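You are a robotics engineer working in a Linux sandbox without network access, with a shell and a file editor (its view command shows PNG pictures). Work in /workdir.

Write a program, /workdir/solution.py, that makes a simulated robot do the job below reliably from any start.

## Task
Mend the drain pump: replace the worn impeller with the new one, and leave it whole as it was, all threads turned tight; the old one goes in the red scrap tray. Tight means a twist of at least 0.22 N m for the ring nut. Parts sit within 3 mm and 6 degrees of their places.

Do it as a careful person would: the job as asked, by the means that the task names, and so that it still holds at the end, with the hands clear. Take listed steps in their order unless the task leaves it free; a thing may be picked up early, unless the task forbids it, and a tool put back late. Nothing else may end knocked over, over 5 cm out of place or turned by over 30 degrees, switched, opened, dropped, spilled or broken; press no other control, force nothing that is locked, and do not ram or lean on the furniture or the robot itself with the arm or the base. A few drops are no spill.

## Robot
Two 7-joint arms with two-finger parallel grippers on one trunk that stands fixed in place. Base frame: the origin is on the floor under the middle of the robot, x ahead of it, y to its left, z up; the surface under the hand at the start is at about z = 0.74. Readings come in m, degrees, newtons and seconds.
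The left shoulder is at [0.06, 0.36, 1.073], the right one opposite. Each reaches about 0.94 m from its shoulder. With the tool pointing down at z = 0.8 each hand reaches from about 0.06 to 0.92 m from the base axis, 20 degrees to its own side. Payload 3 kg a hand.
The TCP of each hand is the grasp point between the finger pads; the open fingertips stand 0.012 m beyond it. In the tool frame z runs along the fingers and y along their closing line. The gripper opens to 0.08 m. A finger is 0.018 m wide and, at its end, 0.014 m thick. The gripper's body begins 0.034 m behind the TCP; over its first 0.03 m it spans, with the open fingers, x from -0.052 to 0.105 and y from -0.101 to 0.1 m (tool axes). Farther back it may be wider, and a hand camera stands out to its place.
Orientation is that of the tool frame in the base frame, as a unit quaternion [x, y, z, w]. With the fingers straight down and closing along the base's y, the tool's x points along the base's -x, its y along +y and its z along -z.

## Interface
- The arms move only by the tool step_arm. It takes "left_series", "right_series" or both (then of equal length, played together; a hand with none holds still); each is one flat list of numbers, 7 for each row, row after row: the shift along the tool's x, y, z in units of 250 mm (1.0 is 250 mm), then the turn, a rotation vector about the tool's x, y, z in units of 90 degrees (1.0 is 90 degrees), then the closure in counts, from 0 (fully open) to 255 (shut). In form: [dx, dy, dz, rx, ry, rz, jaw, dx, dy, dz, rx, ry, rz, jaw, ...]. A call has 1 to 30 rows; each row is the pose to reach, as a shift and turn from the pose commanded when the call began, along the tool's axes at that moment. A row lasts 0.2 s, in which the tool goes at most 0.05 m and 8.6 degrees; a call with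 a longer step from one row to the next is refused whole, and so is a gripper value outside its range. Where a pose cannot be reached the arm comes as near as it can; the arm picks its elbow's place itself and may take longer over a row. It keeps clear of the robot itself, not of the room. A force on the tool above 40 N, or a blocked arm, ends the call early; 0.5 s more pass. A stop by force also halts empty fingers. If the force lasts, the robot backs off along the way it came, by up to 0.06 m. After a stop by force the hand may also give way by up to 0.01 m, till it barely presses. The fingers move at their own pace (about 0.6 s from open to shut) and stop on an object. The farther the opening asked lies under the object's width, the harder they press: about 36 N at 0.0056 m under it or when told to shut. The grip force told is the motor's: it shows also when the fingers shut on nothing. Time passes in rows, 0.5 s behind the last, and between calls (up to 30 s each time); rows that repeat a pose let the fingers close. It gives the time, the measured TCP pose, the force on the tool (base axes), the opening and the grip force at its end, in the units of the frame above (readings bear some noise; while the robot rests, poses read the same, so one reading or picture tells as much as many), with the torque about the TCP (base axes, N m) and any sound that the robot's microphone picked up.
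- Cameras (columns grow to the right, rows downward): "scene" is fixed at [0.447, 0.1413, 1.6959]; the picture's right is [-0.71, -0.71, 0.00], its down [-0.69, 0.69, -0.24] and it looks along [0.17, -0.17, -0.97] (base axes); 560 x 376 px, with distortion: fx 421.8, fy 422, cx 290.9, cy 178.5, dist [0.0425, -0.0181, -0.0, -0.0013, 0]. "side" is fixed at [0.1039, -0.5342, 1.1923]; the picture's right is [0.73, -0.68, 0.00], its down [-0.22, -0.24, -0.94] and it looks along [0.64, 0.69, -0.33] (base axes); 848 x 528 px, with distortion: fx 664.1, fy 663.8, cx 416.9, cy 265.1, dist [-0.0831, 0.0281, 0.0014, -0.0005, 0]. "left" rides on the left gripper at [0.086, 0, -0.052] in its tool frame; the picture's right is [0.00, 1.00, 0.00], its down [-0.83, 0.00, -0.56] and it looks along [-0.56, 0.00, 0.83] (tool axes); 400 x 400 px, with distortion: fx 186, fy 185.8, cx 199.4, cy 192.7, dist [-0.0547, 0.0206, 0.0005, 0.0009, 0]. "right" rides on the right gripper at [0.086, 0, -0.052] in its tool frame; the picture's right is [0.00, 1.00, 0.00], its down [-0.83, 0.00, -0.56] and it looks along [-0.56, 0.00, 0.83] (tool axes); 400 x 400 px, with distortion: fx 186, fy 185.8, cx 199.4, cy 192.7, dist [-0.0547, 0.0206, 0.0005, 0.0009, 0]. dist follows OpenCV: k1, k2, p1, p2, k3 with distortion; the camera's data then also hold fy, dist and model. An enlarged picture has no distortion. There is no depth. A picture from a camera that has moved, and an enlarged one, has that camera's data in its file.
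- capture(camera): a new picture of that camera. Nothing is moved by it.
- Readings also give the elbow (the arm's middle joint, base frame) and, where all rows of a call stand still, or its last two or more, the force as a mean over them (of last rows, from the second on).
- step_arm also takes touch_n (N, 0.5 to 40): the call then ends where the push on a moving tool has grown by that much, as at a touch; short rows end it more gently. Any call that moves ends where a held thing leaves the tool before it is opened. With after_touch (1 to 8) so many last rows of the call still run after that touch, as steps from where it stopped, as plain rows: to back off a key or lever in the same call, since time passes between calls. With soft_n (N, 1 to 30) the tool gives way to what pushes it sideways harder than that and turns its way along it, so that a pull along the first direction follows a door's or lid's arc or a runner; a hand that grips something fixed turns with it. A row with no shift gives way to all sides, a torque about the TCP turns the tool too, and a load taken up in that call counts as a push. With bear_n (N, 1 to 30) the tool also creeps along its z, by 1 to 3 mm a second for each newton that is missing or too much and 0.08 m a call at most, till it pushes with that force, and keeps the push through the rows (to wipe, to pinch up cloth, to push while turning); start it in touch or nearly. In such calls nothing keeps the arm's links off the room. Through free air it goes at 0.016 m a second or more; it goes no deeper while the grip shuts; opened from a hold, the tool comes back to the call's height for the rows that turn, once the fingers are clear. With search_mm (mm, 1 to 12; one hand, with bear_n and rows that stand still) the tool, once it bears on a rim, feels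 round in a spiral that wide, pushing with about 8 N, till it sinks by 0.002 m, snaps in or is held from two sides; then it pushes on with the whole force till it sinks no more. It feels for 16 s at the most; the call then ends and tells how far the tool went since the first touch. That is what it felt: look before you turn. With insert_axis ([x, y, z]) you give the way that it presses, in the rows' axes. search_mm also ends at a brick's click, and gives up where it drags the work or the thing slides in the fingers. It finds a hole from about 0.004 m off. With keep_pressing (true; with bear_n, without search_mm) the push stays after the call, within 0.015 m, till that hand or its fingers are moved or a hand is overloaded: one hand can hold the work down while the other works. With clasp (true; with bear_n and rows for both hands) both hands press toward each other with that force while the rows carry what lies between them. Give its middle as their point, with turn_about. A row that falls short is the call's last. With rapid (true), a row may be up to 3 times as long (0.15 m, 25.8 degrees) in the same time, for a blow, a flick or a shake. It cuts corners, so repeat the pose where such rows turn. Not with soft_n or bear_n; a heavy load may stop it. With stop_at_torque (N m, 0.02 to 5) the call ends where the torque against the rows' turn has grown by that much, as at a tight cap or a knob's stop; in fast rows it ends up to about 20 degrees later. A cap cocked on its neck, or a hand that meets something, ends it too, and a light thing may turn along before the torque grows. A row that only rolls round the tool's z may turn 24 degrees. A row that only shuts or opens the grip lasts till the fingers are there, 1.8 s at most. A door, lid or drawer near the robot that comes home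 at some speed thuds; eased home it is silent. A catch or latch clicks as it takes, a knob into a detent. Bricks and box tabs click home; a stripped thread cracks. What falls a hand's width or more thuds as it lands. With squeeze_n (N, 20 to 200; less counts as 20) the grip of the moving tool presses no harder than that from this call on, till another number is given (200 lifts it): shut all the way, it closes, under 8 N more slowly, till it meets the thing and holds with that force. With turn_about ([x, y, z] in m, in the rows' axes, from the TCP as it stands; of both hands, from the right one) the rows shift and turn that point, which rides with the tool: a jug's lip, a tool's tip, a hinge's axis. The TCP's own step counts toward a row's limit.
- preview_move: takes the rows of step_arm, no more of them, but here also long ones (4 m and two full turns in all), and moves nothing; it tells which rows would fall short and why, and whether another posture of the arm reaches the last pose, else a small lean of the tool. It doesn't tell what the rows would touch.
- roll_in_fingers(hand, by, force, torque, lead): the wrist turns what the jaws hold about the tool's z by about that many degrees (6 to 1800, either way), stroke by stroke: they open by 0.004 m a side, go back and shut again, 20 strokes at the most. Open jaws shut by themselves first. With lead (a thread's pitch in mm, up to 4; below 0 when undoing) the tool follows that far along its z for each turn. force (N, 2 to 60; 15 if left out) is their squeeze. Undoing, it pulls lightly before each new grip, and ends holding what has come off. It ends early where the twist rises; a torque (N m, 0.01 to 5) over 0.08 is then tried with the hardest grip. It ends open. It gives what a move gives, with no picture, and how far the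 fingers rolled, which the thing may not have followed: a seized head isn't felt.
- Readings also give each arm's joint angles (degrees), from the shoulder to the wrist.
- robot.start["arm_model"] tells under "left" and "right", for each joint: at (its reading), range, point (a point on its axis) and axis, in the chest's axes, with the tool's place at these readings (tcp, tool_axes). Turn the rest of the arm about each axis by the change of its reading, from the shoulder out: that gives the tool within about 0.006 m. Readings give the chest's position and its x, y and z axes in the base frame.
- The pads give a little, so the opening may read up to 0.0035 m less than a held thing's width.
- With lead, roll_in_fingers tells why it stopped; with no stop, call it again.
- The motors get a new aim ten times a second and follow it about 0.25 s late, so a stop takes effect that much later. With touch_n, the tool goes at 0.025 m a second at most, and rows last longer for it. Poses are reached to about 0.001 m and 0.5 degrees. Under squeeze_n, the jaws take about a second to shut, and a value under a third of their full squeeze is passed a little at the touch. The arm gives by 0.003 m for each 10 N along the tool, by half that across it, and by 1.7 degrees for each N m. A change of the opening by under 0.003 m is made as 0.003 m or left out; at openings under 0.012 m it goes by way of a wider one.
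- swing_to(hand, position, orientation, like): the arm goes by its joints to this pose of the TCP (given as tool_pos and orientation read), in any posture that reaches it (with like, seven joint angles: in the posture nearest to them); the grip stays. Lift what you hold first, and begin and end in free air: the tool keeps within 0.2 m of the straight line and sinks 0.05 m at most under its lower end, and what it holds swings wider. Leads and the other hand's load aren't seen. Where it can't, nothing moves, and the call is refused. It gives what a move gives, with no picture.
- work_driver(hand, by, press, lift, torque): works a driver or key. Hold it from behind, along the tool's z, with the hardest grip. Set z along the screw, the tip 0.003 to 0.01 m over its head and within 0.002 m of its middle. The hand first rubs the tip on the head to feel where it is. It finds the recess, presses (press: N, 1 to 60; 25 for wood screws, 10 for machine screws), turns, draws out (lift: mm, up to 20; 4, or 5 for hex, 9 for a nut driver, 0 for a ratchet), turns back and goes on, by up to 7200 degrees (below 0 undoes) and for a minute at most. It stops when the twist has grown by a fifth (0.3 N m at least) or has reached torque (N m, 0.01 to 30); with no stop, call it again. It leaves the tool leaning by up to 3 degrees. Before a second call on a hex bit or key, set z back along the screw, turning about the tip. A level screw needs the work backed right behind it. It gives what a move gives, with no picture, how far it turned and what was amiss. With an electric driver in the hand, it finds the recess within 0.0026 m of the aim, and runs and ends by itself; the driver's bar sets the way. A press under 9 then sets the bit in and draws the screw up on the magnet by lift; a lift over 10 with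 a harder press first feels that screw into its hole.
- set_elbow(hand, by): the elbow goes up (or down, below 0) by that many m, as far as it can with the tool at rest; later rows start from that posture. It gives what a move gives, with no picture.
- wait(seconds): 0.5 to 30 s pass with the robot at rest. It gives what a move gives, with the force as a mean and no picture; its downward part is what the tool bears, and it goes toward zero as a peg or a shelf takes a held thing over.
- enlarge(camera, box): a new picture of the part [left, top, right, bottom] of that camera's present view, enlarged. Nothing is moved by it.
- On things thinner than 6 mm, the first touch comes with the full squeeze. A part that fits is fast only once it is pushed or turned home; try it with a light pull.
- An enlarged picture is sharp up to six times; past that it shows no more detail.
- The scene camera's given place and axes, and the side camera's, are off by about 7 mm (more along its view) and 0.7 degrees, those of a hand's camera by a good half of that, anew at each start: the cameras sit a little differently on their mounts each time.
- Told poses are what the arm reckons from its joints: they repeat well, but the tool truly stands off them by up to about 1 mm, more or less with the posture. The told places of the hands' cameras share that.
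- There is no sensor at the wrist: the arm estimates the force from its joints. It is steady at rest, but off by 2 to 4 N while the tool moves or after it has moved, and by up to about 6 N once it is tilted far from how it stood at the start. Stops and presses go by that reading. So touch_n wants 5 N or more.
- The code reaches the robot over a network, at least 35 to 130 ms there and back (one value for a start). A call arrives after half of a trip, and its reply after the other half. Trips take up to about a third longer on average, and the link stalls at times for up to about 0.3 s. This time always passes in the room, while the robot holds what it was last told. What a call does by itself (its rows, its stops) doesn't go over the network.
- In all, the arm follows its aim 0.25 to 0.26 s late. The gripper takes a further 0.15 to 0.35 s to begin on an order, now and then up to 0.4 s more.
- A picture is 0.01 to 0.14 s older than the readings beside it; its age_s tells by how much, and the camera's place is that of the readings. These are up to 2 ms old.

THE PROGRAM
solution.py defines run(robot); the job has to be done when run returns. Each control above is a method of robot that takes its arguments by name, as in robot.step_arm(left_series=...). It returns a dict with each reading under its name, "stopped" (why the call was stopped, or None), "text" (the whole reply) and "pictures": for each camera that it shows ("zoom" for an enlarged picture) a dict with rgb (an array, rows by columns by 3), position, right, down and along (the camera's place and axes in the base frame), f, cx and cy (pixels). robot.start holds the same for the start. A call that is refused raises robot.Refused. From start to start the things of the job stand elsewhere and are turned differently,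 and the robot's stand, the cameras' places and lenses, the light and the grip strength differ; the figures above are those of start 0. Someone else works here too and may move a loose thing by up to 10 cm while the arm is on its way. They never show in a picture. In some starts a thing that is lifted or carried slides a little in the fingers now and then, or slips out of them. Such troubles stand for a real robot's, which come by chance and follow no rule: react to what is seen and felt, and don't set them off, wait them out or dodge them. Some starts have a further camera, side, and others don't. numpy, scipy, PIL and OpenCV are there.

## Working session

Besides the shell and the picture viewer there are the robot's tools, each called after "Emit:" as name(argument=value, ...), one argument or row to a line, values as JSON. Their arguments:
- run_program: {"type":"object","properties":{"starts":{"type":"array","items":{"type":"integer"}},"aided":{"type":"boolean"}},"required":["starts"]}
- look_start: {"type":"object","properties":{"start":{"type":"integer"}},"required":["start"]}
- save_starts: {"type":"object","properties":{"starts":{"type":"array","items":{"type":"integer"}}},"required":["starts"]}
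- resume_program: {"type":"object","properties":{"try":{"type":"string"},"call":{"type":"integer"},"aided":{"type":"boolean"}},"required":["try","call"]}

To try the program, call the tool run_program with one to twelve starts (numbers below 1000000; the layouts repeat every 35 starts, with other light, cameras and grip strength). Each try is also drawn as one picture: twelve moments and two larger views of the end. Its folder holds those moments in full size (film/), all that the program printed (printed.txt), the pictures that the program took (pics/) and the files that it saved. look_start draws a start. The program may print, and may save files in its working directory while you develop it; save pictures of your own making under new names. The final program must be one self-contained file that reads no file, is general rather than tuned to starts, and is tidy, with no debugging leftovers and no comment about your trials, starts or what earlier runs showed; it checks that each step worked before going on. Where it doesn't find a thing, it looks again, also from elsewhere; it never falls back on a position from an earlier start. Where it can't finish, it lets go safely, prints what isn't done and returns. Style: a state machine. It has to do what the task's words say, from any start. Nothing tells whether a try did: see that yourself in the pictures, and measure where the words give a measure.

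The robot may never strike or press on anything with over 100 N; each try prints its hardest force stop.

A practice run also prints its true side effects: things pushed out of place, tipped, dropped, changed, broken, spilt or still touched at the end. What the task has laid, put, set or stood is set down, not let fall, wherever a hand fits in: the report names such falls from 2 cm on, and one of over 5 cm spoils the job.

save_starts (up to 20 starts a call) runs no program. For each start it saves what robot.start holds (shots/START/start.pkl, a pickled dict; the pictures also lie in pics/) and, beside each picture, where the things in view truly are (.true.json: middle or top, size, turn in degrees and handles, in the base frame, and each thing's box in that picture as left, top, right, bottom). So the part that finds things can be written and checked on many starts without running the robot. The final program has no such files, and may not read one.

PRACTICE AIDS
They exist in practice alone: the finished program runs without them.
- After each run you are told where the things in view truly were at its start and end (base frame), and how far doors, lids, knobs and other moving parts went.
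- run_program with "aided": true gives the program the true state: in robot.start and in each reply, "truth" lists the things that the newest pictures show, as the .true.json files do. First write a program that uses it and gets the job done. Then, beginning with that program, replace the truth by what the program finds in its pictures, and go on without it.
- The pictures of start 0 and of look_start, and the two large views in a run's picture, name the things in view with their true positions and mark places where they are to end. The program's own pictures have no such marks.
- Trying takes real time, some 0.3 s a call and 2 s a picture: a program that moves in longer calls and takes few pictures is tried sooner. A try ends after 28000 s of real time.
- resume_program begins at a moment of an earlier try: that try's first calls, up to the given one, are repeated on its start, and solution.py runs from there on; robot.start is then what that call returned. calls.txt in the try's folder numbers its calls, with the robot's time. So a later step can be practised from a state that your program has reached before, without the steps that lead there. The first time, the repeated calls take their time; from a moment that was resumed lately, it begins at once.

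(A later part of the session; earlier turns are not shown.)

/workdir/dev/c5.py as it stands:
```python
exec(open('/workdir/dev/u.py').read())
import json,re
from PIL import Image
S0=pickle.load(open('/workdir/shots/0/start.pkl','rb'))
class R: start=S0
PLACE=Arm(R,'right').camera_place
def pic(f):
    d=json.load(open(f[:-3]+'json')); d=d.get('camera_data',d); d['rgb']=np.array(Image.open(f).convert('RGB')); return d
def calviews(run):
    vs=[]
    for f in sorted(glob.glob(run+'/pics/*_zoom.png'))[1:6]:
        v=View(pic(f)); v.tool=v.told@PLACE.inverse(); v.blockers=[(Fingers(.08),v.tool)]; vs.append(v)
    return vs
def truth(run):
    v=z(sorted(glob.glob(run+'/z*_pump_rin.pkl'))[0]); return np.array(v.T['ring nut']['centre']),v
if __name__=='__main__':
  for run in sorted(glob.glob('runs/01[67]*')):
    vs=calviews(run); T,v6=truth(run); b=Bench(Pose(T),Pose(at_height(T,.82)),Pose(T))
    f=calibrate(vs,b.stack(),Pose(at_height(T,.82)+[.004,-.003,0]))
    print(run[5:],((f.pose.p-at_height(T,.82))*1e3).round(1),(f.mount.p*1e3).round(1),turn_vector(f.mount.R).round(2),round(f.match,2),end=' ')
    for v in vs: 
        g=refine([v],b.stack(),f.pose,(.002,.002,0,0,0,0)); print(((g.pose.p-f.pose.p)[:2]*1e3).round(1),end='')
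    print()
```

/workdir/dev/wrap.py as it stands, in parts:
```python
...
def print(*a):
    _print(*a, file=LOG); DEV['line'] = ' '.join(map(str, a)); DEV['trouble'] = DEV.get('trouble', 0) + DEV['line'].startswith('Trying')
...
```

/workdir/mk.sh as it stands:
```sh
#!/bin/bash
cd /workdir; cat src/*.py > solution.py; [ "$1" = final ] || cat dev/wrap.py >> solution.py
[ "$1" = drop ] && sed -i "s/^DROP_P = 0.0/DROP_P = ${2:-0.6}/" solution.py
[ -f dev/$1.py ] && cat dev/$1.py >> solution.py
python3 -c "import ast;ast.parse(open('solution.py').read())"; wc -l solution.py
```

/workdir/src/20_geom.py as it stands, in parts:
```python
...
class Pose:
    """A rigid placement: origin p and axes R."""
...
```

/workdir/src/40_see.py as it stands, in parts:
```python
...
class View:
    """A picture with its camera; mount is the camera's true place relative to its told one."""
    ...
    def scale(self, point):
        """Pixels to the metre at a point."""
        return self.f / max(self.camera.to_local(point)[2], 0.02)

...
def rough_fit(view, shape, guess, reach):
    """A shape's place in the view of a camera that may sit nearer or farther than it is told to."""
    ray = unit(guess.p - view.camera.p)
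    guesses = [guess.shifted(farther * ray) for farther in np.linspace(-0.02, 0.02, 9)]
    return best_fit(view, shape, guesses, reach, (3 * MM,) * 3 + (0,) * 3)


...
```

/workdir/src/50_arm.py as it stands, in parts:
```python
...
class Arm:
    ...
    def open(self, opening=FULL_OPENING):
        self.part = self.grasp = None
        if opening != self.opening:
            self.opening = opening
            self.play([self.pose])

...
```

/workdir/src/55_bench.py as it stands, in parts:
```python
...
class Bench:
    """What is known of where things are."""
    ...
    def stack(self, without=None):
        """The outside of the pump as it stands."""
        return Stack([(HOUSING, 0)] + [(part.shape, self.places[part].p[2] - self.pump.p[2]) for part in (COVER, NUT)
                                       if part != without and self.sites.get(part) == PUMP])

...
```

```bash
cd /workdir && cat src/70_job.py
```

```text
# ---------------------------------------------------------------- the job

TIGHT = 0.3       # N m felt on the ring nut that count as tight, well over the 0.22 asked
NUT_SQUEEZE = 30  # N; the pads then slip on the nut before its thread can come to harm
SEATED = 3 * MM   # a part that is seen or felt higher than this over its place is not in it
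ROOM = 0.016      # that a hand keeps from things as it travels
TRIES = 8
# Round the pump, for the right hand: the hand's twist, its lean, and its height over the pump's rim.
CALIBRATION_VIEWS = ((-80, 0, 0.07), (0, -20, 0.07), (0, 0, 0.11), (90, 0, 0.07), (180, 25, 0.07))


class Job:
    """The state machine: each state is a method that does one step, checks it and names the next."""

    STEPS = {"survey": "find the pump and the tray",
             "find_new": "find the new impeller",
             "undo_nut": "take off the ring nut",
             "lift_cover": "take off the cover",
             "scrap_worn": "put the worn impeller in the tray",
             "fit_new": "fit the new impeller",
             "fit_cover": "put the cover back",
             "fit_nut": "put the ring nut back",
             "tighten": "turn the ring nut tight",
             "inspect": "check the finished work"}

    def __init__(self, robot):
        self.robot, self.eyes = robot, Eyes(robot)
        self.arms = [Arm(robot, "right"), Arm(robot, "left")]
        self.arm = self.main = self.arms[0]
        self.lookouts = itertools.cycle([None, *self.arms])
        self.view_twists = deque([(0, 80), (50, 150), (-70, 20)])
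        self.bench = self.planner = self.in_work = None

    def run(self):
        state, tries = "survey", Counter()
        while state != "done" and tries[state] < TRIES:
            tries[state] += 1
            try:
                state = getattr(self, state)()
            except Exception as trouble:  # whatever went wrong, the hands have to come clear
                print(f"Trying to {self.STEPS[state]}: {trouble}.")
                self.recover()
        if state == "done":
            print("The pump has its new impeller and is closed tight; the worn one is in the tray.")
        else:
            names = list(self.STEPS)
            print("Not done:", "; ".join(self.STEPS[name] for name in names[names.index(state):]) + ".")

    # States

    def survey(self):
        """Find the bench from overhead or, once that has failed, with one hand's camera or the other's."""
        self.park()
        lookout = next(self.lookouts)
        if lookout:
            lookout.move(lookout.lookout)
        self.bench = self.eyes.bench(lookout)
        self.park()
        self.main = min(self.arms, key=lambda arm: round(flat_distance(arm.shoulder, self.bench.pump.p) / 0.04))
        self.planner = Planner(self.bench, self.arms, self.main)
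        self.arm = self.main
        offset = self.calibrate().p - self.bench.pump.p
        self.bench.shift(offset)
        if not lookout:
            self.eyes.align_overhead(offset)
        return "find_new"

    def find_new(self):
        self.find(NEW)
        return "undo_nut"

    def undo_nut(self):
        if self.site(NUT) == PUMP:
            self.unscrew()
            self.lift()
            self.put(BOARD)
        self.bring(NUT, BOARD)
        return "lift_cover"

    def lift_cover(self):
        self.bring(COVER, BOARD)
        return "scrap_worn"

    def scrap_worn(self):
        self.bring(WORN, TRAY)
        return "fit_new"

    def fit_new(self):
        self.carry(NEW, PUMP)
        return "fit_cover"

    def fit_cover(self):
        self.carry(COVER, PUMP)
        return "fit_nut"

    def fit_nut(self):
        self.carry(NUT, PUMP)
        return "tighten"

    def tighten(self):
        """The nut is tight when it resists in two grips running, and is seen to have come down."""
        for _ in range(5):
            self.nut_rise()
            if self.screw(-680) and self.screw(-1):
                if self.nut_rise() < SEATED:
                    return "inspect"
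                break
        print("The ring nut does not come down tight; opening the pump again.")
        return "undo_nut"

    def inspect(self):
        self.park()
        seeds = self.eyes.seeds(self.eyes.whole(), WORN, self.bench)
        if not (seeds and self.bench.in_tray(seeds[0])):
            self.bench.forget(WORN)
            self.bring(WORN, TRAY)
            self.park()
        return "done"

    def recover(self):
        """Get the hands free and clear, and distrust the place of the part in work."""
        for step in (self.set_aside, self.let_go, self.park):
            try:
                step()
            except Exception as trouble:
                print(f"Clearing the hands: {trouble}.")
        if self.in_work:
            self.bench.forget(self.in_work)
            self.in_work = None

    def carrying(self):
        return self.arm.holds() and self.arm.part not in self.bench.places

    def set_aside(self):
        if self.carrying():
            self.lift()
            self.put(BOARD)

    def let_go(self):
        arm = self.arm
        if self.carrying():
            arm.feel_to(Pose(at_height(arm.pose.p, TABLE_Z), arm.pose.R), 8, 0.004)
        arm.open(np.clip(arm.width + 0.024, arm.opening, FULL_OPENING))
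        arm.rise(HOVER)

    # Moving about

    def park(self):
        for arm in self.arms:
            if arm.pose.gap(arm.home)[0] > 0.02:
                arm.go_home()

    def use(self, arm):
        if arm is not self.arm:
            self.park()
            self.arm = arm
        if not arm.mount:
            self.calibrate()

    def travel(self, goal):
        """Go up, across and down to a pose, no higher than it takes to pass over everything."""
        arm, outline = self.arm, self.arm.outline()
        for level in np.arange(min(arm.pose.p[2], goal.p[2]), 1.05, 0.008):
            start, end = (pose.raised(max(level - pose.p[2], 0)) for pose in (arm.pose, goal))
            if all(self.bench.clearance(pose.to_world(outline), arm.part) > ROOM for pose in arm.path(start, end, 0.015)):
                break
        arm.move(*[pose for pose in (start, end) if min(pose.gap(arm.pose)[0], pose.gap(goal)[0]) > MM], goal)

    def viewpoint(self, point, twist, lean):
        """A pose of the hand at a point, or as far short of it and over it as reach and room demand."""
        arm, azimuth = self.arm, self.arm.azimuth(point)
        tool, outline = Pose(point, tool_axes(azimuth + twist * np.sign(arm.mid_twist), lean)), arm.outline()
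        for _ in range(150):
            if arm.stretch(tool) > 0.7:
                tool = tool.shifted(-0.005 * heading(azimuth))
            elif self.bench.clearance(tool.to_world(outline), arm.part) < ROOM:
                tool = tool.raised(0.005)
            else:
                return tool
        raise Trouble(f"the {arm.side} hand finds no place to look from")

    def calibrate(self):
        """Look at the pump from all round, to learn where the hand camera truly sits; gives the pump's pose."""
        arm, views = self.arm, []
        arm.mount = None
        self.travel(self.viewpoint(self.bench.pump.raised(0.12).p, CALIBRATION_VIEWS[0][0], 0))
        _, pump = self.eyes.search_pump(arm, self.bench)
        for twist, lean, height in CALIBRATION_VIEWS:
            self.travel(self.viewpoint(pump.raised(height).p, twist, lean))
            views.append(self.eyes.zoom(pump.to_world(Stack.middle), Stack.size + 0.02, arm))
        fit = calibrate(views, self.bench.stack(), pump)
        if fit.match < 0.4:
            raise Trouble(f"the {arm.side} hand's views of the pump do not agree")
        arm.mount = fit.mount
        self.eyes.learn_wood([view.tones for view in views], arm)
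        return fit.pose

    # Finding

    def site(self, part):
        if part not in self.bench.sites:
            self.find(part)
        return self.bench.sites[part]

    def find(self, part):
        """Look at one likely point after another from two sides, until both views show the part."""
        bench = self.bench
        seats = [bench.pump.raised(part.seat + rise) for rise in (0, 0.004, 0.008, 0.012)]
        for point in self.likely_points(part):
            height = bench.top_near(point, 0.1, part) + (0.08 if bench.on_board(point) else 0.15)
            views = []
            for twist in self.view_twists[0]:
                self.look_from(at_height(point, height), twist, 0)
                views.append(self.eyes.closeup(self.arm, part, bench, point))
            pose = self.eyes.locate(self.arm, views, part, bench, point, seats if point is bench.pump.p else [])
            if pose:
                bench.record(part, pose)
                return
        self.view_twists.rotate(-1)
        raise Trouble(f"the {part.name} is not to be found")

    def likely_points(self, part):
        """Points where a part may be: as seen from overhead, on the pump, and as seen from above each end of the board."""
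        bench, eyes, tried = self.bench, self.eyes, []
        for _ in range(4):
            self.park()
            view = eyes.whole()
            bench.tray = eyes.tray(view, None, bench.board)
            seeds = eyes.seeds(view, part, bench)[:3]
            seeds.insert(0 if not seeds or flat_distance(seeds[0], bench.pump.p) < 0.06 else 1, bench.pump.p)
            untried = [seed for seed in seeds if all(flat_distance(seed, old) > 0.01 for old in tried)]
            tried += untried[:1]
            yield from untried[:1]
        for side in (-1, 1):
            self.look_from(bench.board.to_world((-0.06, 0.12 * side, 0.25)), 0, 15)
            yield from eyes.seeds(eyes.whole(self.arm), part, bench, self.arm)[:2]

    def look_from(self, point, twist, lean):
        """Bring the open hand to a point, or near it; the other hand if the main one is too far."""
        self.use(min(self.arms, key=lambda arm: (max(flat_distance(arm.shoulder, point), 0.84), arm is not self.main)))
        self.arm.open()
        self.travel(self.viewpoint(point, twist, lean))

    def look_at(self, part):
        """Update a part's place from the hand camera, and tell whether it is still there."""
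        arm, bench, known = self.arm, self.bench, self.bench.places[part]
        if bench.sites[part] == PUMP:
            fit = self.eyes.pump(arm, bench, part)
            bench.places[part] = fit.pose if fit.match > SEEN else Pose(bench.pump.raised(part.seat).p, fit.pose.R)
            return True
        point, hints = known.to_world(part.shape.middle), [known] if bench.sites[part] == ASKEW else []
        pose = self.eyes.locate(arm, [self.eyes.closeup(arm, part, bench, point)], part, bench, point, hints)
        bench.forget(part)
        if pose:
            bench.record(part, pose)
        return pose is not None

    def look_at_tray(self):
        self.travel(self.viewpoint(self.bench.tray.raised(0.1).p, 0, -18))
        self.bench.tray = self.eyes.tray(self.eyes.whole(self.arm), self.arm, self.bench.board)

    # Taking and setting down

    def bring(self, part, site):
        if self.site(part) != site:
            self.carry(part, site)

    def carry(self, part, site):
        """Take a part and set it down at a site, by way of the board where one grip cannot do it."""
        for _ in range(5):
            self.take(part, site)
            self.lift()
            self.put(site)
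            if self.bench.sites[part] == site:
                return
        raise Trouble(f"no grip brings the {part.name} {site}")

    def take(self, part, site):
        """Grip a part, as it is seen from just above it, in a way that suits the site."""
        self.in_work, looked = part, False
        for _ in range(8):
            self.site(part)
            pick = self.planner.plan(part, site) or self.planner.plan(part, BOARD)
            if not pick:
                raise Trouble(f"no hand can take the {part.name} where it lies")
            hover = pick.tool.raised(HOVER)
            if looked and pick.arm is self.arm and flat_distance(self.arm.pose.p, hover.p) < 0.012:
                break
            self.use(pick.arm)
            self.arm.open(part.opening)
            self.travel(hover)
            looked = self.look_at(part)
        else:
            raise Trouble(f"the {part.name} is not where it was just seen")
        self.travel(hover)
        self.descend(pick.tool, part)
        self.arm.grip(part, pick.pose)

    def descend(self, tool, part):
        if self.arm.feel_to(tool, 10, 0.005) > 3 * MM:
            raise Trouble(f"the hand met something on its way to the {part.name}")
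        self.arm.move(tool)

    def lift(self):
        """Raise the held part straight up, until it is clear of what it sat in or on."""
        arm, part = self.arm, self.arm.part
        self.bench.forget(part)
        pose = arm.pose @ arm.grasp
        top = self.bench.top_near(pose.to_world(part.shape.middle), part.shape.radius, part)
        arm.rise(max(top + 0.01 - pose.to_world(part.shape.hull)[:, 2].min(), 0.02))

    def put(self, site):
        """Bring the held part over its site, or else over the board; look, set it down and check how it sits."""
        arm, bench, part = self.arm, self.bench, self.arm.part
        near = (arm.pose @ arm.grasp).p
        if site == TRAY and self.planner.put(arm, part, arm.grasp, TRAY, near):
            self.look_at_tray()
        for _ in range(4):
            move = self.planner.put(arm, part, arm.grasp, site, near)
            if not move:
                site, move = BOARD, self.planner.put(arm, part, arm.grasp, BOARD, near)
            if not move:
                raise Trouble(f"as it is held, the {part.name} cannot be set down")
            self.travel(move.tool.raised({BOARD: 0.025, TRAY: 0.045, PUMP: 0.055}[site]))
            arm.grasp = self.eyes.held(arm)
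            if site == PUMP:
                self.eyes.pump(arm, bench)
                move = move._replace(pose=Pose(at_height(bench.pump.p, move.pose.p[2]), move.pose.R))
            near, tool = move.pose.p, move.pose @ arm.grasp.inverse()
            if np.less(tool.gap(move.tool), (4 * MM, 5)).all():
                break
        else:
            raise Trouble(f"the {part.name} does not keep still in the fingers")
        arm.move(tool.raised(0.025 if site == BOARD else 0.045))
        if site == PUMP:
            self.press_home(tool)
        elif arm.feel_to(tool.raised(-1.5 * MM), 6, 2 * MM) > 6 * MM:
            bench.blocked.append(near)
            raise Trouble(f"the {part.name} met something on its way down")
        bench.record(part, arm.pose @ arm.grasp, site)
        arm.open(part.opening)
        arm.move(arm.pose.raised(HOVER))
        if site == PUMP:
            self.check_seat(part)
        elif not self.look_at(part):
            raise Trouble(f"the {part.name} is not where it was set down")
        self.in_work = None

    def press_home(self, tool):
        """Lower the held part into its seat; where it catches, feel round for the way in."""
        arm = self.arm
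        down = [float(value) for value in -tool.R[2]]
        if arm.feel_to(tool.raised(-1 * MM), 6, 1.5 * MM) > SEATED:
            arm.play([arm.pose] * 3, may_stop=True, bear_n=10, search_mm=3, insert_axis=down)
        if arm.pose.p[2] - tool.p[2] > SEATED and arm.part.shape is IMPELLER:
            rocking = [arm.pose.turned([0, 0, 12 * np.sin(phase)], arm.pose.p) for phase in np.linspace(0, 2 * np.pi, 25)]
            arm.play(rocking, may_stop=True, bear_n=8)
        if arm.pose.p[2] - tool.p[2] > 1.5 * SEATED:
            raise Trouble(f"the {arm.part.name} stops {(arm.pose.p[2] - tool.p[2]) / MM:.0f} mm over its seat")
        arm.play([arm.pose] * 5, may_stop=True, bear_n=8)

    def check_seat(self, part):
        fit = self.eyes.pump(self.arm, self.bench, part)
        rise = fit.pose.p[2] - self.bench.pump.p[2] - part.seat - THREAD * (part == NUT)
        if fit.match < 0.25 or rise > SEATED or fit.pose.tilt > 3:
            raise Trouble(f"the {part.name} is not seen to sit in its place")
        self.bench.places[part] = fit.pose

    # The ring nut's thread

    def stroke_plan(self):
        """The least lean, and with it the longest stroke, with which the hand reaches round the nut."""
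        arm, point = self.main, self.bench.pump.raised(NUT.seat + NUT.hold + NUT.depth).p
        for lean, span in ((0, 170), (-2, 90), (-3, 90), (-4, 90), (-6, 90)):
            if arm.reaches(Pose(point, tool_axes(arm.azimuth(point) + span / 2, lean))):
                return lean, span
        raise Trouble("the ring nut is out of reach")

    def nut_grip(self, twist):
        point = at_height(self.bench.pump.p, self.bench.places[NUT].p[2] + NUT.hold + NUT.depth)
        return Pose(point, tool_axes(self.main.azimuth(point) + twist, self.stroke_plan()[0]))

    def nut_rise(self):
        """How far the ring nut is seen to stand over its tight place."""
        self.use(self.main)
        self.arm.open()
        self.travel(self.nut_grip(0).raised(HOVER))
        fit = self.eyes.pump(self.arm, self.bench, NUT)
        if fit.match < SEEN:
            raise Trouble("the ring nut is not seen on the pump")
        self.bench.places[NUT] = fit.pose
        return fit.pose.p[2] - self.bench.pump.p[2] - NUT.seat

    def turn_nut(self, degrees, step=8.0, **options):
        """Turn the gripped nut about its axis, following its thread; tells whether the twist stopped that."""
        arm, bench = self.arm, self.bench
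        start = arm.pose
        angles = np.linspace(0, degrees, int(abs(degrees) / step) + 2)[1:]
        poses = [start.turned([0, 0, angle], start.p).raised(PITCH * angle / 360) for angle in angles]
        stopped = arm.play(poses, may_stop=bool(options), **options)
        turned = arm.twist(arm.pose) - arm.twist(start)
        rise = np.clip(bench.places[NUT].p[2] - bench.pump.p[2] - NUT.seat + PITCH * turned / 360, 0, THREAD)
        bench.places[NUT] = bench.pump.raised(NUT.seat + rise)
        return stopped

    def screw(self, degrees):
        """Turn the nut by about so much, stroke by stroke; above 0 undoes and ends gripping.  True once it is tight."""
        arm, span = self.arm, self.stroke_plan()[1] * np.sign(degrees)
        for _ in range(int(np.ceil(degrees / span))):
            arm.open()
            tool = self.nut_grip(-span / 2)
            if arm.pose.p[2] > tool.p[2] + 0.01:
                arm.move(tool.raised(HOVER))
                self.descend(tool, NUT)
            else:
                arm.move(tool)
            arm.grip(NUT, self.bench.places[NUT], 200 if degrees > 0 else NUT_SQUEEZE)
            if degrees > 0:
                self.turn_nut(span)
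            elif self.turn_nut(span, stop_at_torque=TIGHT) and self.twist_felt() > TIGHT:
                return True
        return False

    def twist_felt(self):
        """Turn the gripped nut a little tighter, let go, and give the twist that it took."""
        arm, torques = self.arm, []
        for _ in range(4):
            self.turn_nut(-4, step=1.5)
            torques.append(arm.torque[2])
        arm.open()
        return np.median(torques[1:]) - arm.torque[2]

    def unscrew(self):
        """Undo the ring nut until it lifts off without the pump, and end holding it."""
        for _ in range(6):
            needed = 360 * (THREAD - self.nut_rise()) / PITCH + 220
            self.screw(np.clip(needed, 220, 680))
            if needed < 680:
                self.arm.rise(6 * MM)
                if not self.eyes.pump_lifted(self.arm, self.bench, 5 * MM):
                    self.in_work = NUT
                    return
                self.arm.rise(-6 * MM)
        raise Trouble("the ring nut does not come undone")


def run(robot):
    Job(robot).run()
```

```bash
cd /workdir && cat dev/wrap.py dev/g1.py dev/l.sh dev/c6.py dev/u.py dev/t.py dev/v1.py dev/ed.py
```

```text
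# ======== dev hooks
import pickle, time, traceback
np.set_printoptions(precision=1, suppress=True, linewidth=200)
DEV = dict(n=0, T={}, t=0.0, last=None, calls=0)
class Spy:
    def __init__(s, robot): s._r = robot; s.start = robot.start; s.Refused = robot.Refused; s.up(robot.start)
    def up(s, r):
        for t in r.get('truth') or []: DEV['T'][t['name']] = t
        if 't' in r: DEV['t'] = r['t']
        return r
    def __getattr__(s, name):
        def call(**k):
            DEV['calls'] += 1
            if name == 'step_arm' and DEV.get('drop') is not None:
                key = [a for a in k if 'series' in a][0]; rows = np.array(k[key]).reshape(-1, 7)
                if rows[0, 6] < 250: DEV['drop'] = None
                elif DEV['drop'] >= len(rows): DEV['drop'] -= len(rows)
                else:
                    n = DEV['drop']; DEV['drop'] = None; rows = rows[:n + 3]; rows[n:, 6] = max(0, 255 * (1 - (DEV['last'][key[:-7] + '_grip_width'] + 0.012) / 0.08))
                    r = s._r.step_arm(**{key: rows.ravel().tolist()}); s._r.wait(seconds=1)
                    r = s.up(s._r.step_arm(**{key: [0, 0, 0, 0, 0, 0, 255]})); r['stopped'] = 'dropped'
                    log('DROP at', np.array(r[key[:-7] + '_tool_pos']) * 1e3); return r
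            r = s.up(getattr(s._r, name)(**k))
            if name == 'step_arm':
                DEV['last'] = r
                extra = [l for l in r['text'].split('chest axes')[1].split('\n')[1:] if l and 'allow' not in l and 'stopped in' not in l and 'stops so far' not in l]
                if r['stopped'] or extra: log('   stop', {a: b for a, b in k.items() if 'series' not in a and a != 'insert_axis'}, (r['stopped'] or '')[:110], [e[:160] for e in extra])
            return r
        return call
def log(*a): print('%3d %5.1f' % (DEV['calls'], DEV['t']), *a)
TN = {'cover': 'pump cover'}
def err(part, pose):
    t = DEV['T'].get(TN.get(part.name, part.name))
    if not t: return ''
    return 'err %s yaw %.0f/%.0f tilt %.1f/%s' % ((pose.to_world(part.shape.middle) - t['centre']) * 1e3, pose.yaw, t['yaw'], pose.tilt, t['tilt'])
def hook(cls, name, after):
    f = getattr(cls, name)
    def g(*a, **k):
        r = f(*a, **k); after(r, *a, **k); return r
    setattr(cls, name, g)
def keep(view, tag, extra=None):
    DEV['n'] += 1
    pickle.dump(dict(pic=view.pic, cam=(view.camera.p, view.camera.R), arm=view.arm, T=dict(DEV['T']), extra=extra), open('z%03d_%s.pkl' % (DEV['n'], tag), 'wb'))
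_view = Eyes.view
def view_(self, picture, arm):
    v = _view(self, picture, arm); v.pic = picture; DEV['view'] = v
    v.arm = arm and dict(p=arm.pose.p, R=arm.pose.R, width=arm.width, part=arm.part and arm.part.name, grasp=arm.grasp and (arm.grasp.p, arm.grasp.R))
    return v
Eyes.view = view_
_refine = refine
def refine(*a, **k):
    f = _refine(*a, **k); DEV.setdefault('m', []).append(f.match); return f
def ms(): DEV.pop('b', 0); m = DEV.pop('m', []); return 'm ' + ' '.join('%.2f' % x for x in m[-9:][:4])
def bs(b): return dict(pump=(b.pump.p, b.pump.R), board=(b.board.p, b.board.R), tray=(b.tray.p, b.tray.R), places={p.name: (q.p, q.R) for p, q in b.places.items()}, sites={p.name: q for p, q in b.sites.items()})
hook(Eyes, 'locate', lambda r, s, arm, views, part, b, point, hints=(): ([keep(v, ('loose_' if len(views) == 1 else 'find%d_' % i) + part.name[:3], dict(bs(b), point=point, wood=s.wood[arm], hints=[(h.p, h.R) for h in hints])) for i, v in enumerate(views)], log('loose' if len(views) == 1 else 'find', DEV['n'], part.name, 'at', point * 1e3, r and err(part, r), r and ' '.join('%.2f' % match_of(v, part.shape, r) for v in views), DEV.pop('m', 0) and '')))
hook(Eyes, 'seeds', lambda r, s, view, part, b, arm=None: (keep(view, 'seeds_' + part.name[:3], bs(b)), DEV.pop('b', 0), log('seeds', DEV['n'], [(p[:2] * 1e3).round().tolist() for p in r[:5]], 'true', {k: v for k, v in DEV['T'].get(TN.get(part.name, part.name), {}).items() if k in ('centre', 'tilt')})))
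hook(Eyes, 'pump_lifted', lambda r, *a: log('lifted', r, ms()))
hook(Job, 'press_home', lambda r, s, tool: log('home at %.1f' % ((s.arm.pose.p[2] - tool.p[2]) * 1e3)))
hook(Eyes, 'held', lambda r, s, arm: (keep(DEV['view'], 'held_' + arm.part.name[:3]), log('held', DEV['n'], arm.part.name, 'change', (r.p - arm.grasp.p) * 1e3, turn_vector(r.R @ arm.grasp.R.T), err(arm.part, arm.pose @ r), ms())))
hook(Eyes, 'pump', lambda r, s, arm, b, part=None: (keep(DEV['view'], 'pump_' + (part.name[:3] if part else ''), bs(b)), log('pump', DEV['n'], b.pump.p * 1e3, part and (part.name + ' rise %.1f ' % ((r.pose.p[2] - b.pump.p[2] - part.seat) * 1e3) + err(part, r.pose)) or '', ms())))
hook(Job, 'calibrate', lambda r, s: log('calib', s.arm.side, r.p * 1e3, s.arm.mount.p * 1e3, turn_vector(s.arm.mount.R), '%.2f' % DEV.pop('m')[-1]))
hook(Job, 'twist_felt', lambda r, s: log('twist felt %.2f' % r, 'at twist %.0f' % s.arm.twist(s.arm.pose), DEV['T'].get('ring nut', {}).get('yaw')))
hook(Arm, 'grip', lambda r, s, part, *a: log('grip', s.side, part.name, 'w %.1f F %.0f' % (s.width * 1e3, DEV['last'][s.side + '_finger_force']), s.pose.p * 1e3, 'twist %.0f tilt %.0f' % (s.twist(s.pose), 180 - s.pose.tilt)) if part != NUT or not DEV.get('g') else None)
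hook(Arm, 'grip', lambda r, s, part, *a: DEV.__setitem__('g', part == NUT))
hook(Arm, 'feel_to', lambda r, s, *a: log('feel left %.1f' % (r * 1e3), 'F', DEV['last'][s.side + '_wrist_force']))
for _s in Job.STEPS: hook(Job, _s, lambda r, s, _s=_s: log('==', _s, '->', r))
hook(Eyes, 'tray', lambda r, *a: log('tray', (r.p - DEV['T'].get('red scrap tray', {'centre': r.p})['centre'])[:2] * 1e3, '%.0f' % r.yaw))
hook(Eyes, 'bench', lambda r, s, arm: log('bench', r.board.p * 1e3, r.board.yaw, r.pump.yaw))
DROP_P = 0.0
RND = np.random.RandomState()
_lift = Job.lift
def lift_(self):
    key = (self.arm.part.name, DEV.get('state'))
    if key not in DEV.setdefault('dropped', set()) and RND.rand() < DROP_P: DEV['drop'] = RND.randint(1, 17)
    DEV['dropped'].add(key); _lift(self)
Job.lift = lift_
for _s in Job.STEPS: hook(Job, _s, lambda r, s: DEV.__setitem__('state', r))
_print = print
LOG = open('log.txt', 'w', buffering=1)
def print(*a):
    _print(*a, file=LOG); DEV['line'] = ' '.join(map(str, a)); DEV['trouble'] = DEV.get('trouble', 0) + DEV['line'].startswith('Trying')
def run(robot):
    try:
        Job(Spy(robot)).run()
    except Exception:
        print(traceback.format_exc()[-900:])
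    _print(DEV['trouble'], 'troubles;', DEV['line'][:60] if 'Error' not in DEV['line'] else DEV['line'][-400:])
_recover = Job.recover
def recover_(self):
    import sys
    e = sys.exc_info()[1]
    if e is not None and not isinstance(e, Trouble): print('Error', traceback.format_exc()[-900:])
    _recover(self)
Job.recover = recover_
# regression over stored views: g1.py loose|find|held [srcdir] [glob]
import sys,collections
src=sys.argv[2] if len(sys.argv)>2 else 'src'
exec(open('/workdir/dev/u.py').read().replace("replace('[1-4]*.py','*.py')","replace('/workdir/src/[1-4]*.py','%s/*.py')"%src))
from multiprocessing import Pool
def ready(fs):
    vs=[z(f) for f in fs]; b=bench_of(vs[0]); part,name=part_of(fs[0])
    for v in vs: v.blockers+=[(b.stack(without=part),b.pump)]+([(TrayWall,b.tray)] if 'TrayWall' in globals() else [])
    return vs,b,part,name
def loose(f):
    fs=[f]
    if '_find1_' in f: n=int(f.split('/z')[1][:3]); fs=glob.glob(f.split('/z')[0]+'/z%03d_*'%(n-1))+fs
    if 'wood' not in z(f).x: return
    vs,b,part,name=ready(fs); t=vs[-1].T.get(name); x=vs[0].x
    if not t: return
    off=np.linalg.norm((t['centre']-x['point'])[:2])*1e3
    if off>30 and hash(f)%4: return
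    e=Eyes(None); e.wood={0:x['wood']}; t0=time.time(); p=e.locate(0,vs,part,b,x['point'],[Pose(*h) for h in x['hints']])
    return f,off,p and np.linalg.norm(p.to_world(part.shape.middle)-t['centre'])*1e3,p and abs(p.tilt-t['tilt']),time.time()-t0,t['tilt']
def held(f):
    v=z(f); part,name=part_of(f); t=v.T.get(name)
    if not t: return
    class A: pass
    a=A(); a.part=part; a.pose=v.tool; a.grasp=Pose(*v.a['grasp']); e=Eyes(None); e.zoom=lambda *_: v; t0=time.time()
    p=v.tool@e.held(a)
    return f,0,np.linalg.norm(p.to_world(part.shape.middle)-t['centre'])*1e3,abs(p.tilt-t['tilt']),time.time()-t0,t['tilt']
if __name__=='__main__':
    kind=sys.argv[1]; pat={'loose':'loose','find':'find1','held':'held'}[kind]
    fs=sorted(f for g in (sys.argv[3:] or ['01[67]*','02*']) for f in glob.glob('runs/%s/z*_%s_*.pkl'%(g,pat)))
    R=[r for r in Pool(2).map(held if kind=='held' else loose,fs,1) if r]; good=[]
    for f,off,d,dt,tm,tilt in R:
        if d is not None and d<3.5 and dt<5: good.append((d,dt,tm))
        elif d is not None or off<30: print(f[5:],'off %.0f tilt %s'%(off,tilt),d and round(d,1),dt and round(dt))
    print(len(R),'good',len(good),np.mean(good,0).round(2),np.max(good,0).round(2),'far',sum(r[1]>30 for r in R))
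#!/bin/bash
# compact log: drops, troubles, finds
for d in "$@"; do echo "# $d"; sed -n '/== find_new/,$p' $d/log.txt | grep -E "DROP|Trying|Clearing|find [0-9]|loose.*None|Not done|Error|nut does|twist felt" | grep -v "has left the fingers" | sed -e "s/'centre': //; s/'tilt'://; s/\.0\([],]\)/\1/g; s/  */ /g; s/yaw [^ ]* //" | cut -c1-150; done
exec(open('/workdir/dev/c5.py').read().split('def calviews')[0])
rnd=np.random.RandomState(1)
for run in sorted(glob.glob('runs/023*')):
    fs=sorted(glob.glob(run+'/pics/*_zoom.png')); T=np.array(z(sorted(glob.glob(run+'/z*seeds*'))[0]).T['ring nut']['centre']); P=at_height(T,.82)
    b=Bench(Pose(T),Pose(P),Pose(T)); print(run[5:],end=' ')
    v=View(pic(fs[0])); f=rough_fit(v,b.stack(),Pose(P),.05); print('scene %.2f'%f.match,((v.on_level(v.project(f.pose.p),.82)-P)[:2]*1e3).round(1),end=' ')
    for k in range(4):
        extra=Pose(rnd.randn(3)*[.003,.003,.007]*(k>0),turn(rnd.randn(3)*.4*(k>0))); vs=[]
        for f in fs[1:7]:
            v=View(pic(f)); v.tool=v.told@PLACE.inverse(); v.blockers=[(Fingers(.08),v.tool)]; v.told=v.camera=v.told@extra; vs.append(v)
        t=time.time(); v=vs[0]; r=rough_fit(v,b.stack(),Pose(P+[.02,-.02,0]),.05); g=Pose(v.on_level(v.project(r.pose.p),.82))
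        f=calibrate(vs[1:],b.stack(),g)
        print('| %.2f %.2f'%(r.match,f.match),((f.pose.p-P)*1e3).round(1),'mz %.0f'%(f.mount.p[2]*1e3),end=' ')
    print('%.1fs'%(time.time()-t))
import glob,pickle,sys,time
exec(open('/workdir/dev/t.py').read().replace('[1-4]*.py','*.py'))
PARTS={'rin':(NUT,'ring nut'),'cov':(COVER,'pump cover'),'wor':(WORN,'worn impeller'),'new':(NEW,'new impeller')}
BYNAME={p.name:p for p,_ in PARTS.values()}
def bench_of(v):
    x=v.x; b=Bench(Pose(*x['board']),Pose(*x['pump']),Pose(*x['tray']))
    b.places={BYNAME[k]:Pose(*q) for k,q in x['places'].items()}; b.sites={BYNAME[k]:q for k,q in x['sites'].items()}
    return b
def part_of(f): return PARTS[f[-7:-4]]
import glob,pickle,sys,time
exec(''.join(open(f).read() for f in sorted(glob.glob('/workdir/src/[1-4]*.py'))))
np.set_printoptions(precision=4,suppress=True,linewidth=170)
def load(f,mount=None,hand='right'):
    p,r,T=pickle.load(open(f,'rb')); v=View(p,mount); v.T=T; v.r=r
    v.tool=Pose(r[hand+'_tool_pos'],Rotation.from_quat(r[hand+'_orientation']).as_matrix())
    if p['rgb'].shape[0]==400: v.blockers=[(Fingers(r[hand+'_grip_width']),v.tool)]
    return v
def draw(v,bodies,k=2,gamma=0.6):
    im=cv2.resize((255*(v.rgb/255.)**gamma).astype(np.uint8),None,fx=k,fy=k,interpolation=cv2.INTER_CUBIC)
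    for s,p in bodies:
        for u in visible_edges(v,s,p).pixels: cv2.circle(im,tuple(np.round(((u+.5)*k-.5)*16).astype(int)),14,(255,40,0),-1,cv2.LINE_AA,4)
    return im
def sheet(ims,cols,f='/workdir/v/a.png',w=None):
    if w: ims=[cv2.resize(i,(w,int(i.shape[0]*w/i.shape[1])),interpolation=cv2.INTER_AREA) for i in ims]
    h=max(i.shape[0] for i in ims); w=max(i.shape[1] for i in ims)
    W=np.zeros((h*((len(ims)+cols-1)//cols),w*cols,3),np.uint8)
    for k,i in enumerate(ims): W[h*(k//cols):h*(k//cols)+i.shape[0],w*(k%cols):w*(k%cols)+i.shape[1]]=i
    cv2.imwrite(f,W[...,::-1])
def tomo(items,rs,zs):
    "items: (view,pose); edge score of circles about the axis"
    H=np.zeros((len(zs),len(rs)))
    for v,pose in items:
        a=np.linspace(0,2*np.pi,90,endpoint=False)
        c=np.stack([np.cos(a),np.sin(a),0*a],1); t=np.stack([-np.sin(a),np.cos(a),0*a],1)
        for i,z in enumerate(zs):
            P=pose.to_world(rs[:,None,None]*MM*c+z*MM*UP); px=v.project(P); d=unit(v.project(P+1e-4*t@pose.R.T)-px); n=d[...,::-1]*[1,-1]
            g=[[v.sample(q,px+k*n) for q in v.gradient] for k in (-1,0,1)]
            s=[v.strength(*q,n) for q in g]
            H[i]+=(s[1][0]*(s[1][1]>=s[0][1])*(s[1][1]>=s[2][1])*v.shows(px)).mean(1)
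    return H/len(items)
def peaks(H,rs,zs,n=14):
    Hs=ndimage.gaussian_filter(H,1); m=(Hs==ndimage.maximum_filter(Hs,7))
    L=sorted([(Hs[i,j],rs[j],zs[i]) for i,j in zip(*np.nonzero(m))],reverse=True)[:n]
    print('  '.join('(%.1f,%.1f):%.2f'%(r,z,h) for h,r,z in L))
def heat(H,k=4): 
    return cv2.applyColorMap(cv2.resize((255*H/H.max()).astype(np.uint8)[::-1],None,fx=k,fy=k),cv2.COLORMAP_INFERNO)[...,::-1]
def calib(vs,P,shape):
    est=[]
    for v in vs:
        g=search(v,shape,[Pose(P)],0.012,1)[0]; f=refine([v],shape,g,[.003,.003,.003,0,0,0]); est.append(f.pose.p)
    # linear start: P_i = P - Rcam_i t
    A=np.concatenate([np.hstack([np.eye(3),-v.told.R]) for v in vs]+[np.hstack([np.zeros((3,3)),np.eye(3)*.1])]); b=np.concatenate(est+[np.zeros(3)])
    s=np.linalg.lstsq(A,b,rcond=None)[0]
    return refine(vs,shape,Pose(s[:3]),[.003,.003,.003,0,0,0],mount=Pose(s[3:]),mount_freedom=[.003]*3+[.5]*3)
def z(f):
    d=pickle.load(open(f,'rb')); v=View(d['pic']); v.camera=Pose(*d['cam']); v.T=d['T']; v.x=d['extra']; v.a=d['arm']; v.f_=f
    if v.a:
        v.tool=Pose(v.a['p'],v.a['R']); v.blockers=[(Fingers(v.a['width']),v.tool)]
    return v
def wire(im,v,P,lo,hi,k,col=(255,255,0)):
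    c=np.array(list(itertools.product(*np.array([lo,hi]).T)))*MM+P; px=(v.project(c)+.5)*k-.5
    for bit in(1,2,4):
        for i in range(8):
            if not i&bit: cv2.line(im,tuple(px[i].round().astype(int)),tuple(px[i|bit].round().astype(int)),col,1,cv2.LINE_AA)
exec(open('/workdir/dev/u.py').read())
ims=[]
for a in sys.argv[1:]:
    r,n=a.split(':'); f=glob.glob('runs/%s/z%03d_*'%(r,int(n)))[0]; v=z(f); part,name=part_of(f) if f[-7:-4] in PARTS else (None,None)
    t=v.T.get(name); print(f,t and (t['centre'],t['yaw'],t['tilt']))
    ims.append(draw(v,[],k=1))
sheet(ims,4)
def sub(f,a,b):
    f='/workdir/'+f; s=open(f).read(); assert s.count(a)==1,(f,a,s.count(a)); open(f,'w').write(s.replace(a,b))
```

```bash
cd /workdir && sed -i "s/x\['hints'\]/x.get('hints',[])/" dev/g1.py && export OMP_NUM_THREADS=1 && time python3 dev/g1.py loose src '02*' 2>&1 | tail -20; time python3 dev/c6.py 2>&1 | tail
```

```text
51 good 51 [1.15 0.1  0.85] [2.17 2.06 2.24] far 0
023_start1008 scene 0.58 [-8.9  4.3] | 0.64 0.68 [ 0.5 -0.1  0.1] mz 11 | 0.64 0.67 [ 0.5 -0.2  0.1] mz 9 | 0.63 0.68 [ 0.5 -0.1  0. ] mz 3 | 0.62 0.68 [ 0.5 -0.1  0.2] mz 19 17.8s
023_start1030 scene 0.65 [-6.7  3. ] | 0.55 0.56 [ 0.2 -0.5  0.2] mz -1 | 0.55 0.56 [ 0.2 -0.5  0.2] mz 4 | 0.55 0.56 [ 0.2 -0.5  0.3] mz -13 | 0.54 0.55 [ 0.2 -0.4  0.2] mz -2 18.0s
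023_start1060 scene 0.60 [9.6 8. ] | 0.61 0.66 [0.5 1.1 0.1] mz 0 | 0.59 0.66 [0.5 1.1 0.2] mz -5 | 0.61 0.66 [0.5 1.1 0.1] mz -3 | 0.60 0.66 [ 0.5  1.1 -0. ] mz -15 19.4s
023_start13 scene 0.65 [-5.5  4.6] | 0.65 0.66 [-0.5 -0.6 -0.3] mz -0 | 0.66 0.66 [-0.5 -0.6 -0.4] mz 1 | 0.66 0.67 [-0.5 -0.6 -0.3] mz 4 | 0.66 0.66 [-0.5 -0.6 -0.4] mz 2 15.5s
023_start18 scene 0.60 [ 2.5 24.8] | 0.61 0.66 [-0.5 -0.9 -0.3] mz 3 | 0.60 0.66 [-0.5 -1.  -0.3] mz 11 | 0.60 0.66 [-0.5 -1.  -0.3] mz 13 | 0.59 0.66 [-0.5 -0.9 -0.4] mz 4 18.4s
023_start40 scene 0.60 [-13.6  -7. ] | 0.61 0.64 [ 0.4  0.6 -0.5] mz -6 | 0.60 0.64 [ 0.4  0.5 -0.4] mz 2 | 0.61 0.64 [ 0.5  0.5 -0.6] mz -12 | 0.61 0.64 [ 0.4  0.6 -0.5] mz -5 17.1s
real	0m22.932s
user	0m40.841s
sys	0m1.991s

real	7m41.374s
user	7m12.975s
sys	0m41.317s
```

```bash
cd /workdir && ./mk.sh
```

```text
1651 solution.py
```

Emit:
run_program(
  starts=[2129,2103,2106,2109,2115,2116,2117,2118,2119,2120,2121],
  aided=true,
)

```text
start 2129: the program did not end by itself; ended at 16 s after 9 calls; force stops 0; side effects: none; picture: runs/027_start2129/film.png
truly, at the start (base frame, m): new impeller middle [0.847, -0.092, 0.77], turned -48.0 degrees; pump cover middle [0.755, -0.1, 0.834], turned -90.0 degrees; ring nut middle [0.755, -0.1, 0.819], turned -90.0 degrees; worn impeller middle [0.755, -0.1, 0.816], turned -90.0 degrees; pump scrap top [0.775, 0.115, 0.758], turned -90.0 degrees; drain pump body middle [0.755, -0.093, 0.787], turned -90.0 degrees; drain pump board middle [0.755, -0.1, 0.751], turned -90.0 degrees; red scrap tray middle [0.775, 0.115, 0.769], turned -90.0 degrees
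truly, at the end (base frame, m): new impeller middle [0.847, -0.092, 0.77], turned -48.0 degrees; pump cover middle [0.755, -0.1, 0.834], turned -90.0 degrees; ring nut middle [0.755, -0.1, 0.819], turned -90.0 degrees; worn impeller middle [0.755, -0.1, 0.816], turned -90.0 degrees; pump scrap top [0.775, 0.115, 0.758], turned -90.0 degrees; drain pump body middle [0.755, -0.093, 0.787], turned -90.0 degrees; drain pump board middle [0.755, -0.1, 0.751], turned -90.0 degrees; red scrap tray middle [0.775, 0.115, 0.769], turned -90.0 degrees; drain pump leaflet middle [1.033, -0.056, 0.873], turned -94.0 degrees

start 2103: the program did not end by itself; ended at 34 s after 23 calls; force stops 0; side effects: none; picture: runs/027_start2103/film.png
truly, at the start (base frame, m): new impeller middle [0.734, -0.3, 0.77], turned -56.0 degrees; pump cover middle [0.755, -0.15, 0.834], turned -90.0 degrees; ring nut middle [0.755, -0.15, 0.819], turned -90.0 degrees; worn impeller middle [0.755, -0.15, 0.816], turned -90.0 degrees; pump scrap top [0.775, 0.065, 0.758], turned -90.0 degrees; red scrap tray middle [0.775, 0.065, 0.769], turned -90.0 degrees; drain pump body middle [0.755, -0.143, 0.787], turned -90.0 degrees
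truly, at the end (base frame, m): new impeller middle [0.734, -0.3, 0.77], turned -56.0 degrees; pump cover middle [0.755, -0.15, 0.834], turned -90.0 degrees; ring nut middle [0.755, -0.15, 0.819], turned -90.0 degrees; worn impeller middle [0.755, -0.15, 0.816], turned -90.0 degrees; pump scrap top [0.775, 0.065, 0.758], turned -90.0 degrees; drain pump body middle [0.755, -0.143, 0.787], turned -90.0 degrees; drain pump board middle [0.755, -0.15, 0.751], turned -90.0 degrees; red scrap tray middle [0.775, 0.065, 0.769], turned -90.0 degrees; drain pump leaflet middle [1.016, -0.131, 0.873], turned -94.0 degrees

start 2106: the program ran to its end; ended at 541 s after 277 calls; force stops 0; side effects: none; picture: runs/027_start2106/film.png
truly, at the start (base frame, m): new impeller middle [0.604, -0.283, 0.77], turned 69.0 degrees; pump cover middle [0.655, -0.1, 0.834], turned -90.0 degrees; ring nut middle [0.655, -0.1, 0.819], turned -90.0 degrees; pump scrap top [0.675, 0.115, 0.758], turned -90.0 degrees; red scrap tray middle [0.675, 0.115, 0.769], turned -90.0 degrees; drain pump body middle [0.655, -0.093, 0.787], turned -90.0 degrees; drain pump leaflet middle [0.909, -0.019, 0.873], turned -92.0 degrees; orange gun brake knob middle [0.873, -0.58, 0.823], turned to 0.0 degrees (shut 0.0, open 180.0)
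truly, at the end (base frame, m): new impeller middle [0.656, -0.1, 0.816], turned 89.0 degrees; pump cover middle [0.656, -0.1, 0.834], turned -97.0 degrees; ring nut middle [0.655, -0.1, 0.819], turned 175.0 degrees; worn impeller middle [0.677, 0.116, 0.774], turned -149.0 degrees; pump scrap top [0.675, 0.115, 0.758], turned -90.0 degrees
truly, parts that move: orange gun brake knob turns from 0 (shut) to 180 (open) degrees: 0 at the start, 0 to 0 on the way, 0 at the end; orange gun hub turns from 0 (shut) to 360 (open) degrees: -0 at the start, -0 to -0 on the way, -0 at the end; orange gun tape guide turns from 0 (shut) to 38 (open) degrees: -0.2 at the start, -0.2 to -0.2 on the way, -0.2 at the end; orange gun roller turns from 0 (shut) to 360 (open) degrees: -0 at the start, -0 to -0 on the way, -0 at the end; first clear tape length turns from 0 (shut) to 140 (open) degrees: -0 at the start, -0 to -0 on the way, -0 at the end
0 troubles; The pump has its new impeller and is closed tight; the worn

start 2109: the program ran to its end; ended at 578 s after 281 calls; force stops 0; side effects: none; picture: runs/027_start2109/film.png
truly, at the start (base frame, m): new impeller middle [0.692, -0.081, 0.77], turned -99.0 degrees; pump cover middle [0.705, 0.05, 0.834], turned -90.0 degrees; ring nut middle [0.705, 0.05, 0.819], turned -90.0 degrees; worn impeller middle [0.705, 0.05, 0.816], turned -90.0 degrees; pump scrap top [0.725, 0.265, 0.758], turned -90.0 degrees; red scrap tray middle [0.725, 0.265, 0.769], turned -90.0 degrees; drain pump body middle [0.705, 0.057, 0.787], turned -90.0 degrees; drain pump board middle [0.705, 0.05, 0.751], turned -90.0 degrees
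truly, at the end (base frame, m): new impeller middle [0.705, 0.05, 0.816], turned -91.0 degrees; pump cover middle [0.706, 0.05, 0.834], turned -96.0 degrees; ring nut middle [0.705, 0.05, 0.819], turned 127.0 degrees; worn impeller middle [0.729, 0.262, 0.774], turned -91.0 degrees; pump scrap top [0.725, 0.265, 0.758], turned -90.0 degrees
truly, parts that move: orange gun tape guide turns from 0 (shut) to 38 (open) degrees: -0.2 at the start, -0.2 to -0.2 on the way, -0.2 at the end; orange gun roller turns from 0 (shut) to 360 (open) degrees: -0 at the start, -0 to -0 on the way, -0 at the end; orange gun brake knob turns from 0 (shut) to 180 (open) degrees: 0 at the start, 0 to 0 on the way, 0 at the end; orange gun hub turns from 0 (shut) to 360 (open) degrees: -0 at the start, -0 to -0 on the way, -0 at the end
0 troubles; The pump has its new impeller and is closed tight; the worn

start 2115: the program ran to its end; ended at 600 s after 292 calls; force stops 0; side effects: none; picture: runs/027_start2115/film.png
truly, at the start (base frame, m): new impeller middle [0.782, -0.008, 0.77], turned -177.0 degrees; pump cover middle [0.705, -0.05, 0.834], turned -90.0 degrees; ring nut middle [0.705, -0.05, 0.819], turned -90.0 degrees; worn impeller middle [0.705, -0.05, 0.816], turned -90.0 degrees; pump scrap top [0.725, 0.165, 0.758], turned -90.0 degrees; drain pump body middle [0.705, -0.043, 0.787], turned -90.0 degrees; drain pump board middle [0.705, -0.05, 0.751], turned -90.0 degrees; red scrap tray middle [0.725, 0.165, 0.769], turned -90.0 degrees
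truly, at the end (base frame, m): new impeller middle [0.705, -0.05, 0.816], turned 179.0 degrees; pump cover middle [0.705, -0.051, 0.834], turned -97.0 degrees; ring nut middle [0.705, -0.05, 0.819], turned 158.0 degrees; worn impeller middle [0.729, 0.168, 0.774], turned -136.0 degrees; pump scrap top [0.725, 0.165, 0.758], turned -90.0 degrees
truly, parts that move: orange gun tape guide turns from 0 (shut) to 38 (open) degrees: -0.2 at the start, -0.2 to -0.2 on the way, -0.2 at the end; orange gun roller turns from 0 (shut) to 360 (open) degrees: -0 at the start, -0 to -0 on the way, -0 at the end; orange gun brake knob turns from 0 (shut) to 180 (open) degrees: 0 at the start, 0 to 0 on the way, 0 at the end; orange gun hub turns from 0 (shut) to 360 (open) degrees: -0 at the start, -0 to -0 on the way, -0 at the end; first clear tape length turns from 0 (shut) to 140 (open) degrees: -0 at the start, -0 to -0 on the way, -0 at the end
0 troubles; The pump has its new impeller and is closed tight; the worn

start 2116: the simulator could not run this start; take another

start 2117: the simulator could not run this start; take another

start 2118: the simulator could not run this start; take another

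start 2119: the simulator could not run this start; take another

start 2120: the simulator could not run this start; take another

start 2121: the simulator could not run this start; take another
```

```bash
cd /workdir; for s in 2129 2103; do ls runs/027_start$s; cat runs/027_start$s/log.txt; cat runs/027_start$s/printed.txt | tail -5; tail -4 runs/027_start$s/calls.txt | cut -c1-200; done; free -m; df -h /workdir /tmp; du -sh runs; ps aux --sort=-%mem | head -5; ls runs | grep 027
```

```text
calls.txt
film
film.png
log.txt
pics
printed.txt
solution.py
  5   6.0 tray [ 3. -9.] 0
  6   6.0 bench [ 760. -110.  754.] 0.0 0.0
6 6.2 s enlarge
7 14.7 s step_arm
8 15.5 s step_arm
9 15.5 s enlarge
calls.txt
film
film.png
log.txt
pics
printed.txt
solution.py
  4   6.8 tray [ 3. -7.] 0
  5   6.8 bench [ 760. -155.  754.] 0.0 0.0
20 30.6 s enlarge
21 33.6 s step_arm
22 34.3 s step_arm
23 34.4 s enlarge
               total        used        free      shared  buff/cache   available
Mem:            3984         347        3576          13         286        3637
Swap:              0           0           0
Filesystem      Size  Used Avail Use% Mounted on
/dev/vda        252G  4.0G   78G   5% /
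/dev/vda        252G  4.0G   78G   5% /
2.0G	runs
USER       PID %CPU %MEM    VSZ   RSS TTY      STAT START   TIME COMMAND
root         1  0.6  0.3  65616 13488 ?        S<Ll Dec26   1:50 /process_api --firecracker-init --addr 0.0.0.0:2024 --max-ws-buffer-size 32768 --block-local-connections --log-vsock-port 5002 --control-vsock-port 5001 --listen-vsock-port 2024 --tcp-readiness-only --auth-required
agent    21299  0.0  0.1   7112  4236 ?        R    03:49   0:00 ps aux --sort=-%mem
agent    21280  0.0  0.0   6136  3340 ?        S    03:49   0:00 bash /dev/fd/3
027_start2103
027_start2106
027_start2109
027_start2115
027_start2116
027_start2117
027_start2118
027_start2119
027_start2120
027_start2121
027_start2129
```

```bash
cd /workdir && dmesg 2>/dev/null | grep -i -E "oom|killed" | tail -5; ls runs/027_start2116; cat runs/027_start2116/log.txt; cat > dev/m1.py <<'E'
exec(open('/workdir/dev/c5.py').read().split('def calviews')[0])
import resource
run='runs/027_start2129'
fs=sorted(glob.glob(run+'/pics/*_zoom.png')); P=np.array([.755,-.1,.82]); b=Bench(Pose(P),Pose(P),Pose(P))
for f in fs:
    v=View(pic(f)); t=time.time(); r=rough_fit(v,b.stack(),Pose(P),.05); print(f,v.rgb.shape,round(v.scale(P)),'%.2f %.1fs'%(r.match,time.time()-t),resource.getrusage(0).ru_maxrss//1000,'MB')
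E
OMP_NUM_THREADS=1 python3 dev/m1.py
```

```text
log.txt
pics
printed.txt
solution.py
  5   5.6 tray [6. 3.] 0
  6   5.6 bench [710.  55. 754.] 0.0 0.0
runs/027_start2129/pics/007_zoom.png (375, 560, 3) 2208 0.59 3.5s 698 MB
runs/027_start2129/pics/011_zoom.png (400, 400, 3) 2345 0.64 3.7s 698 MB
```

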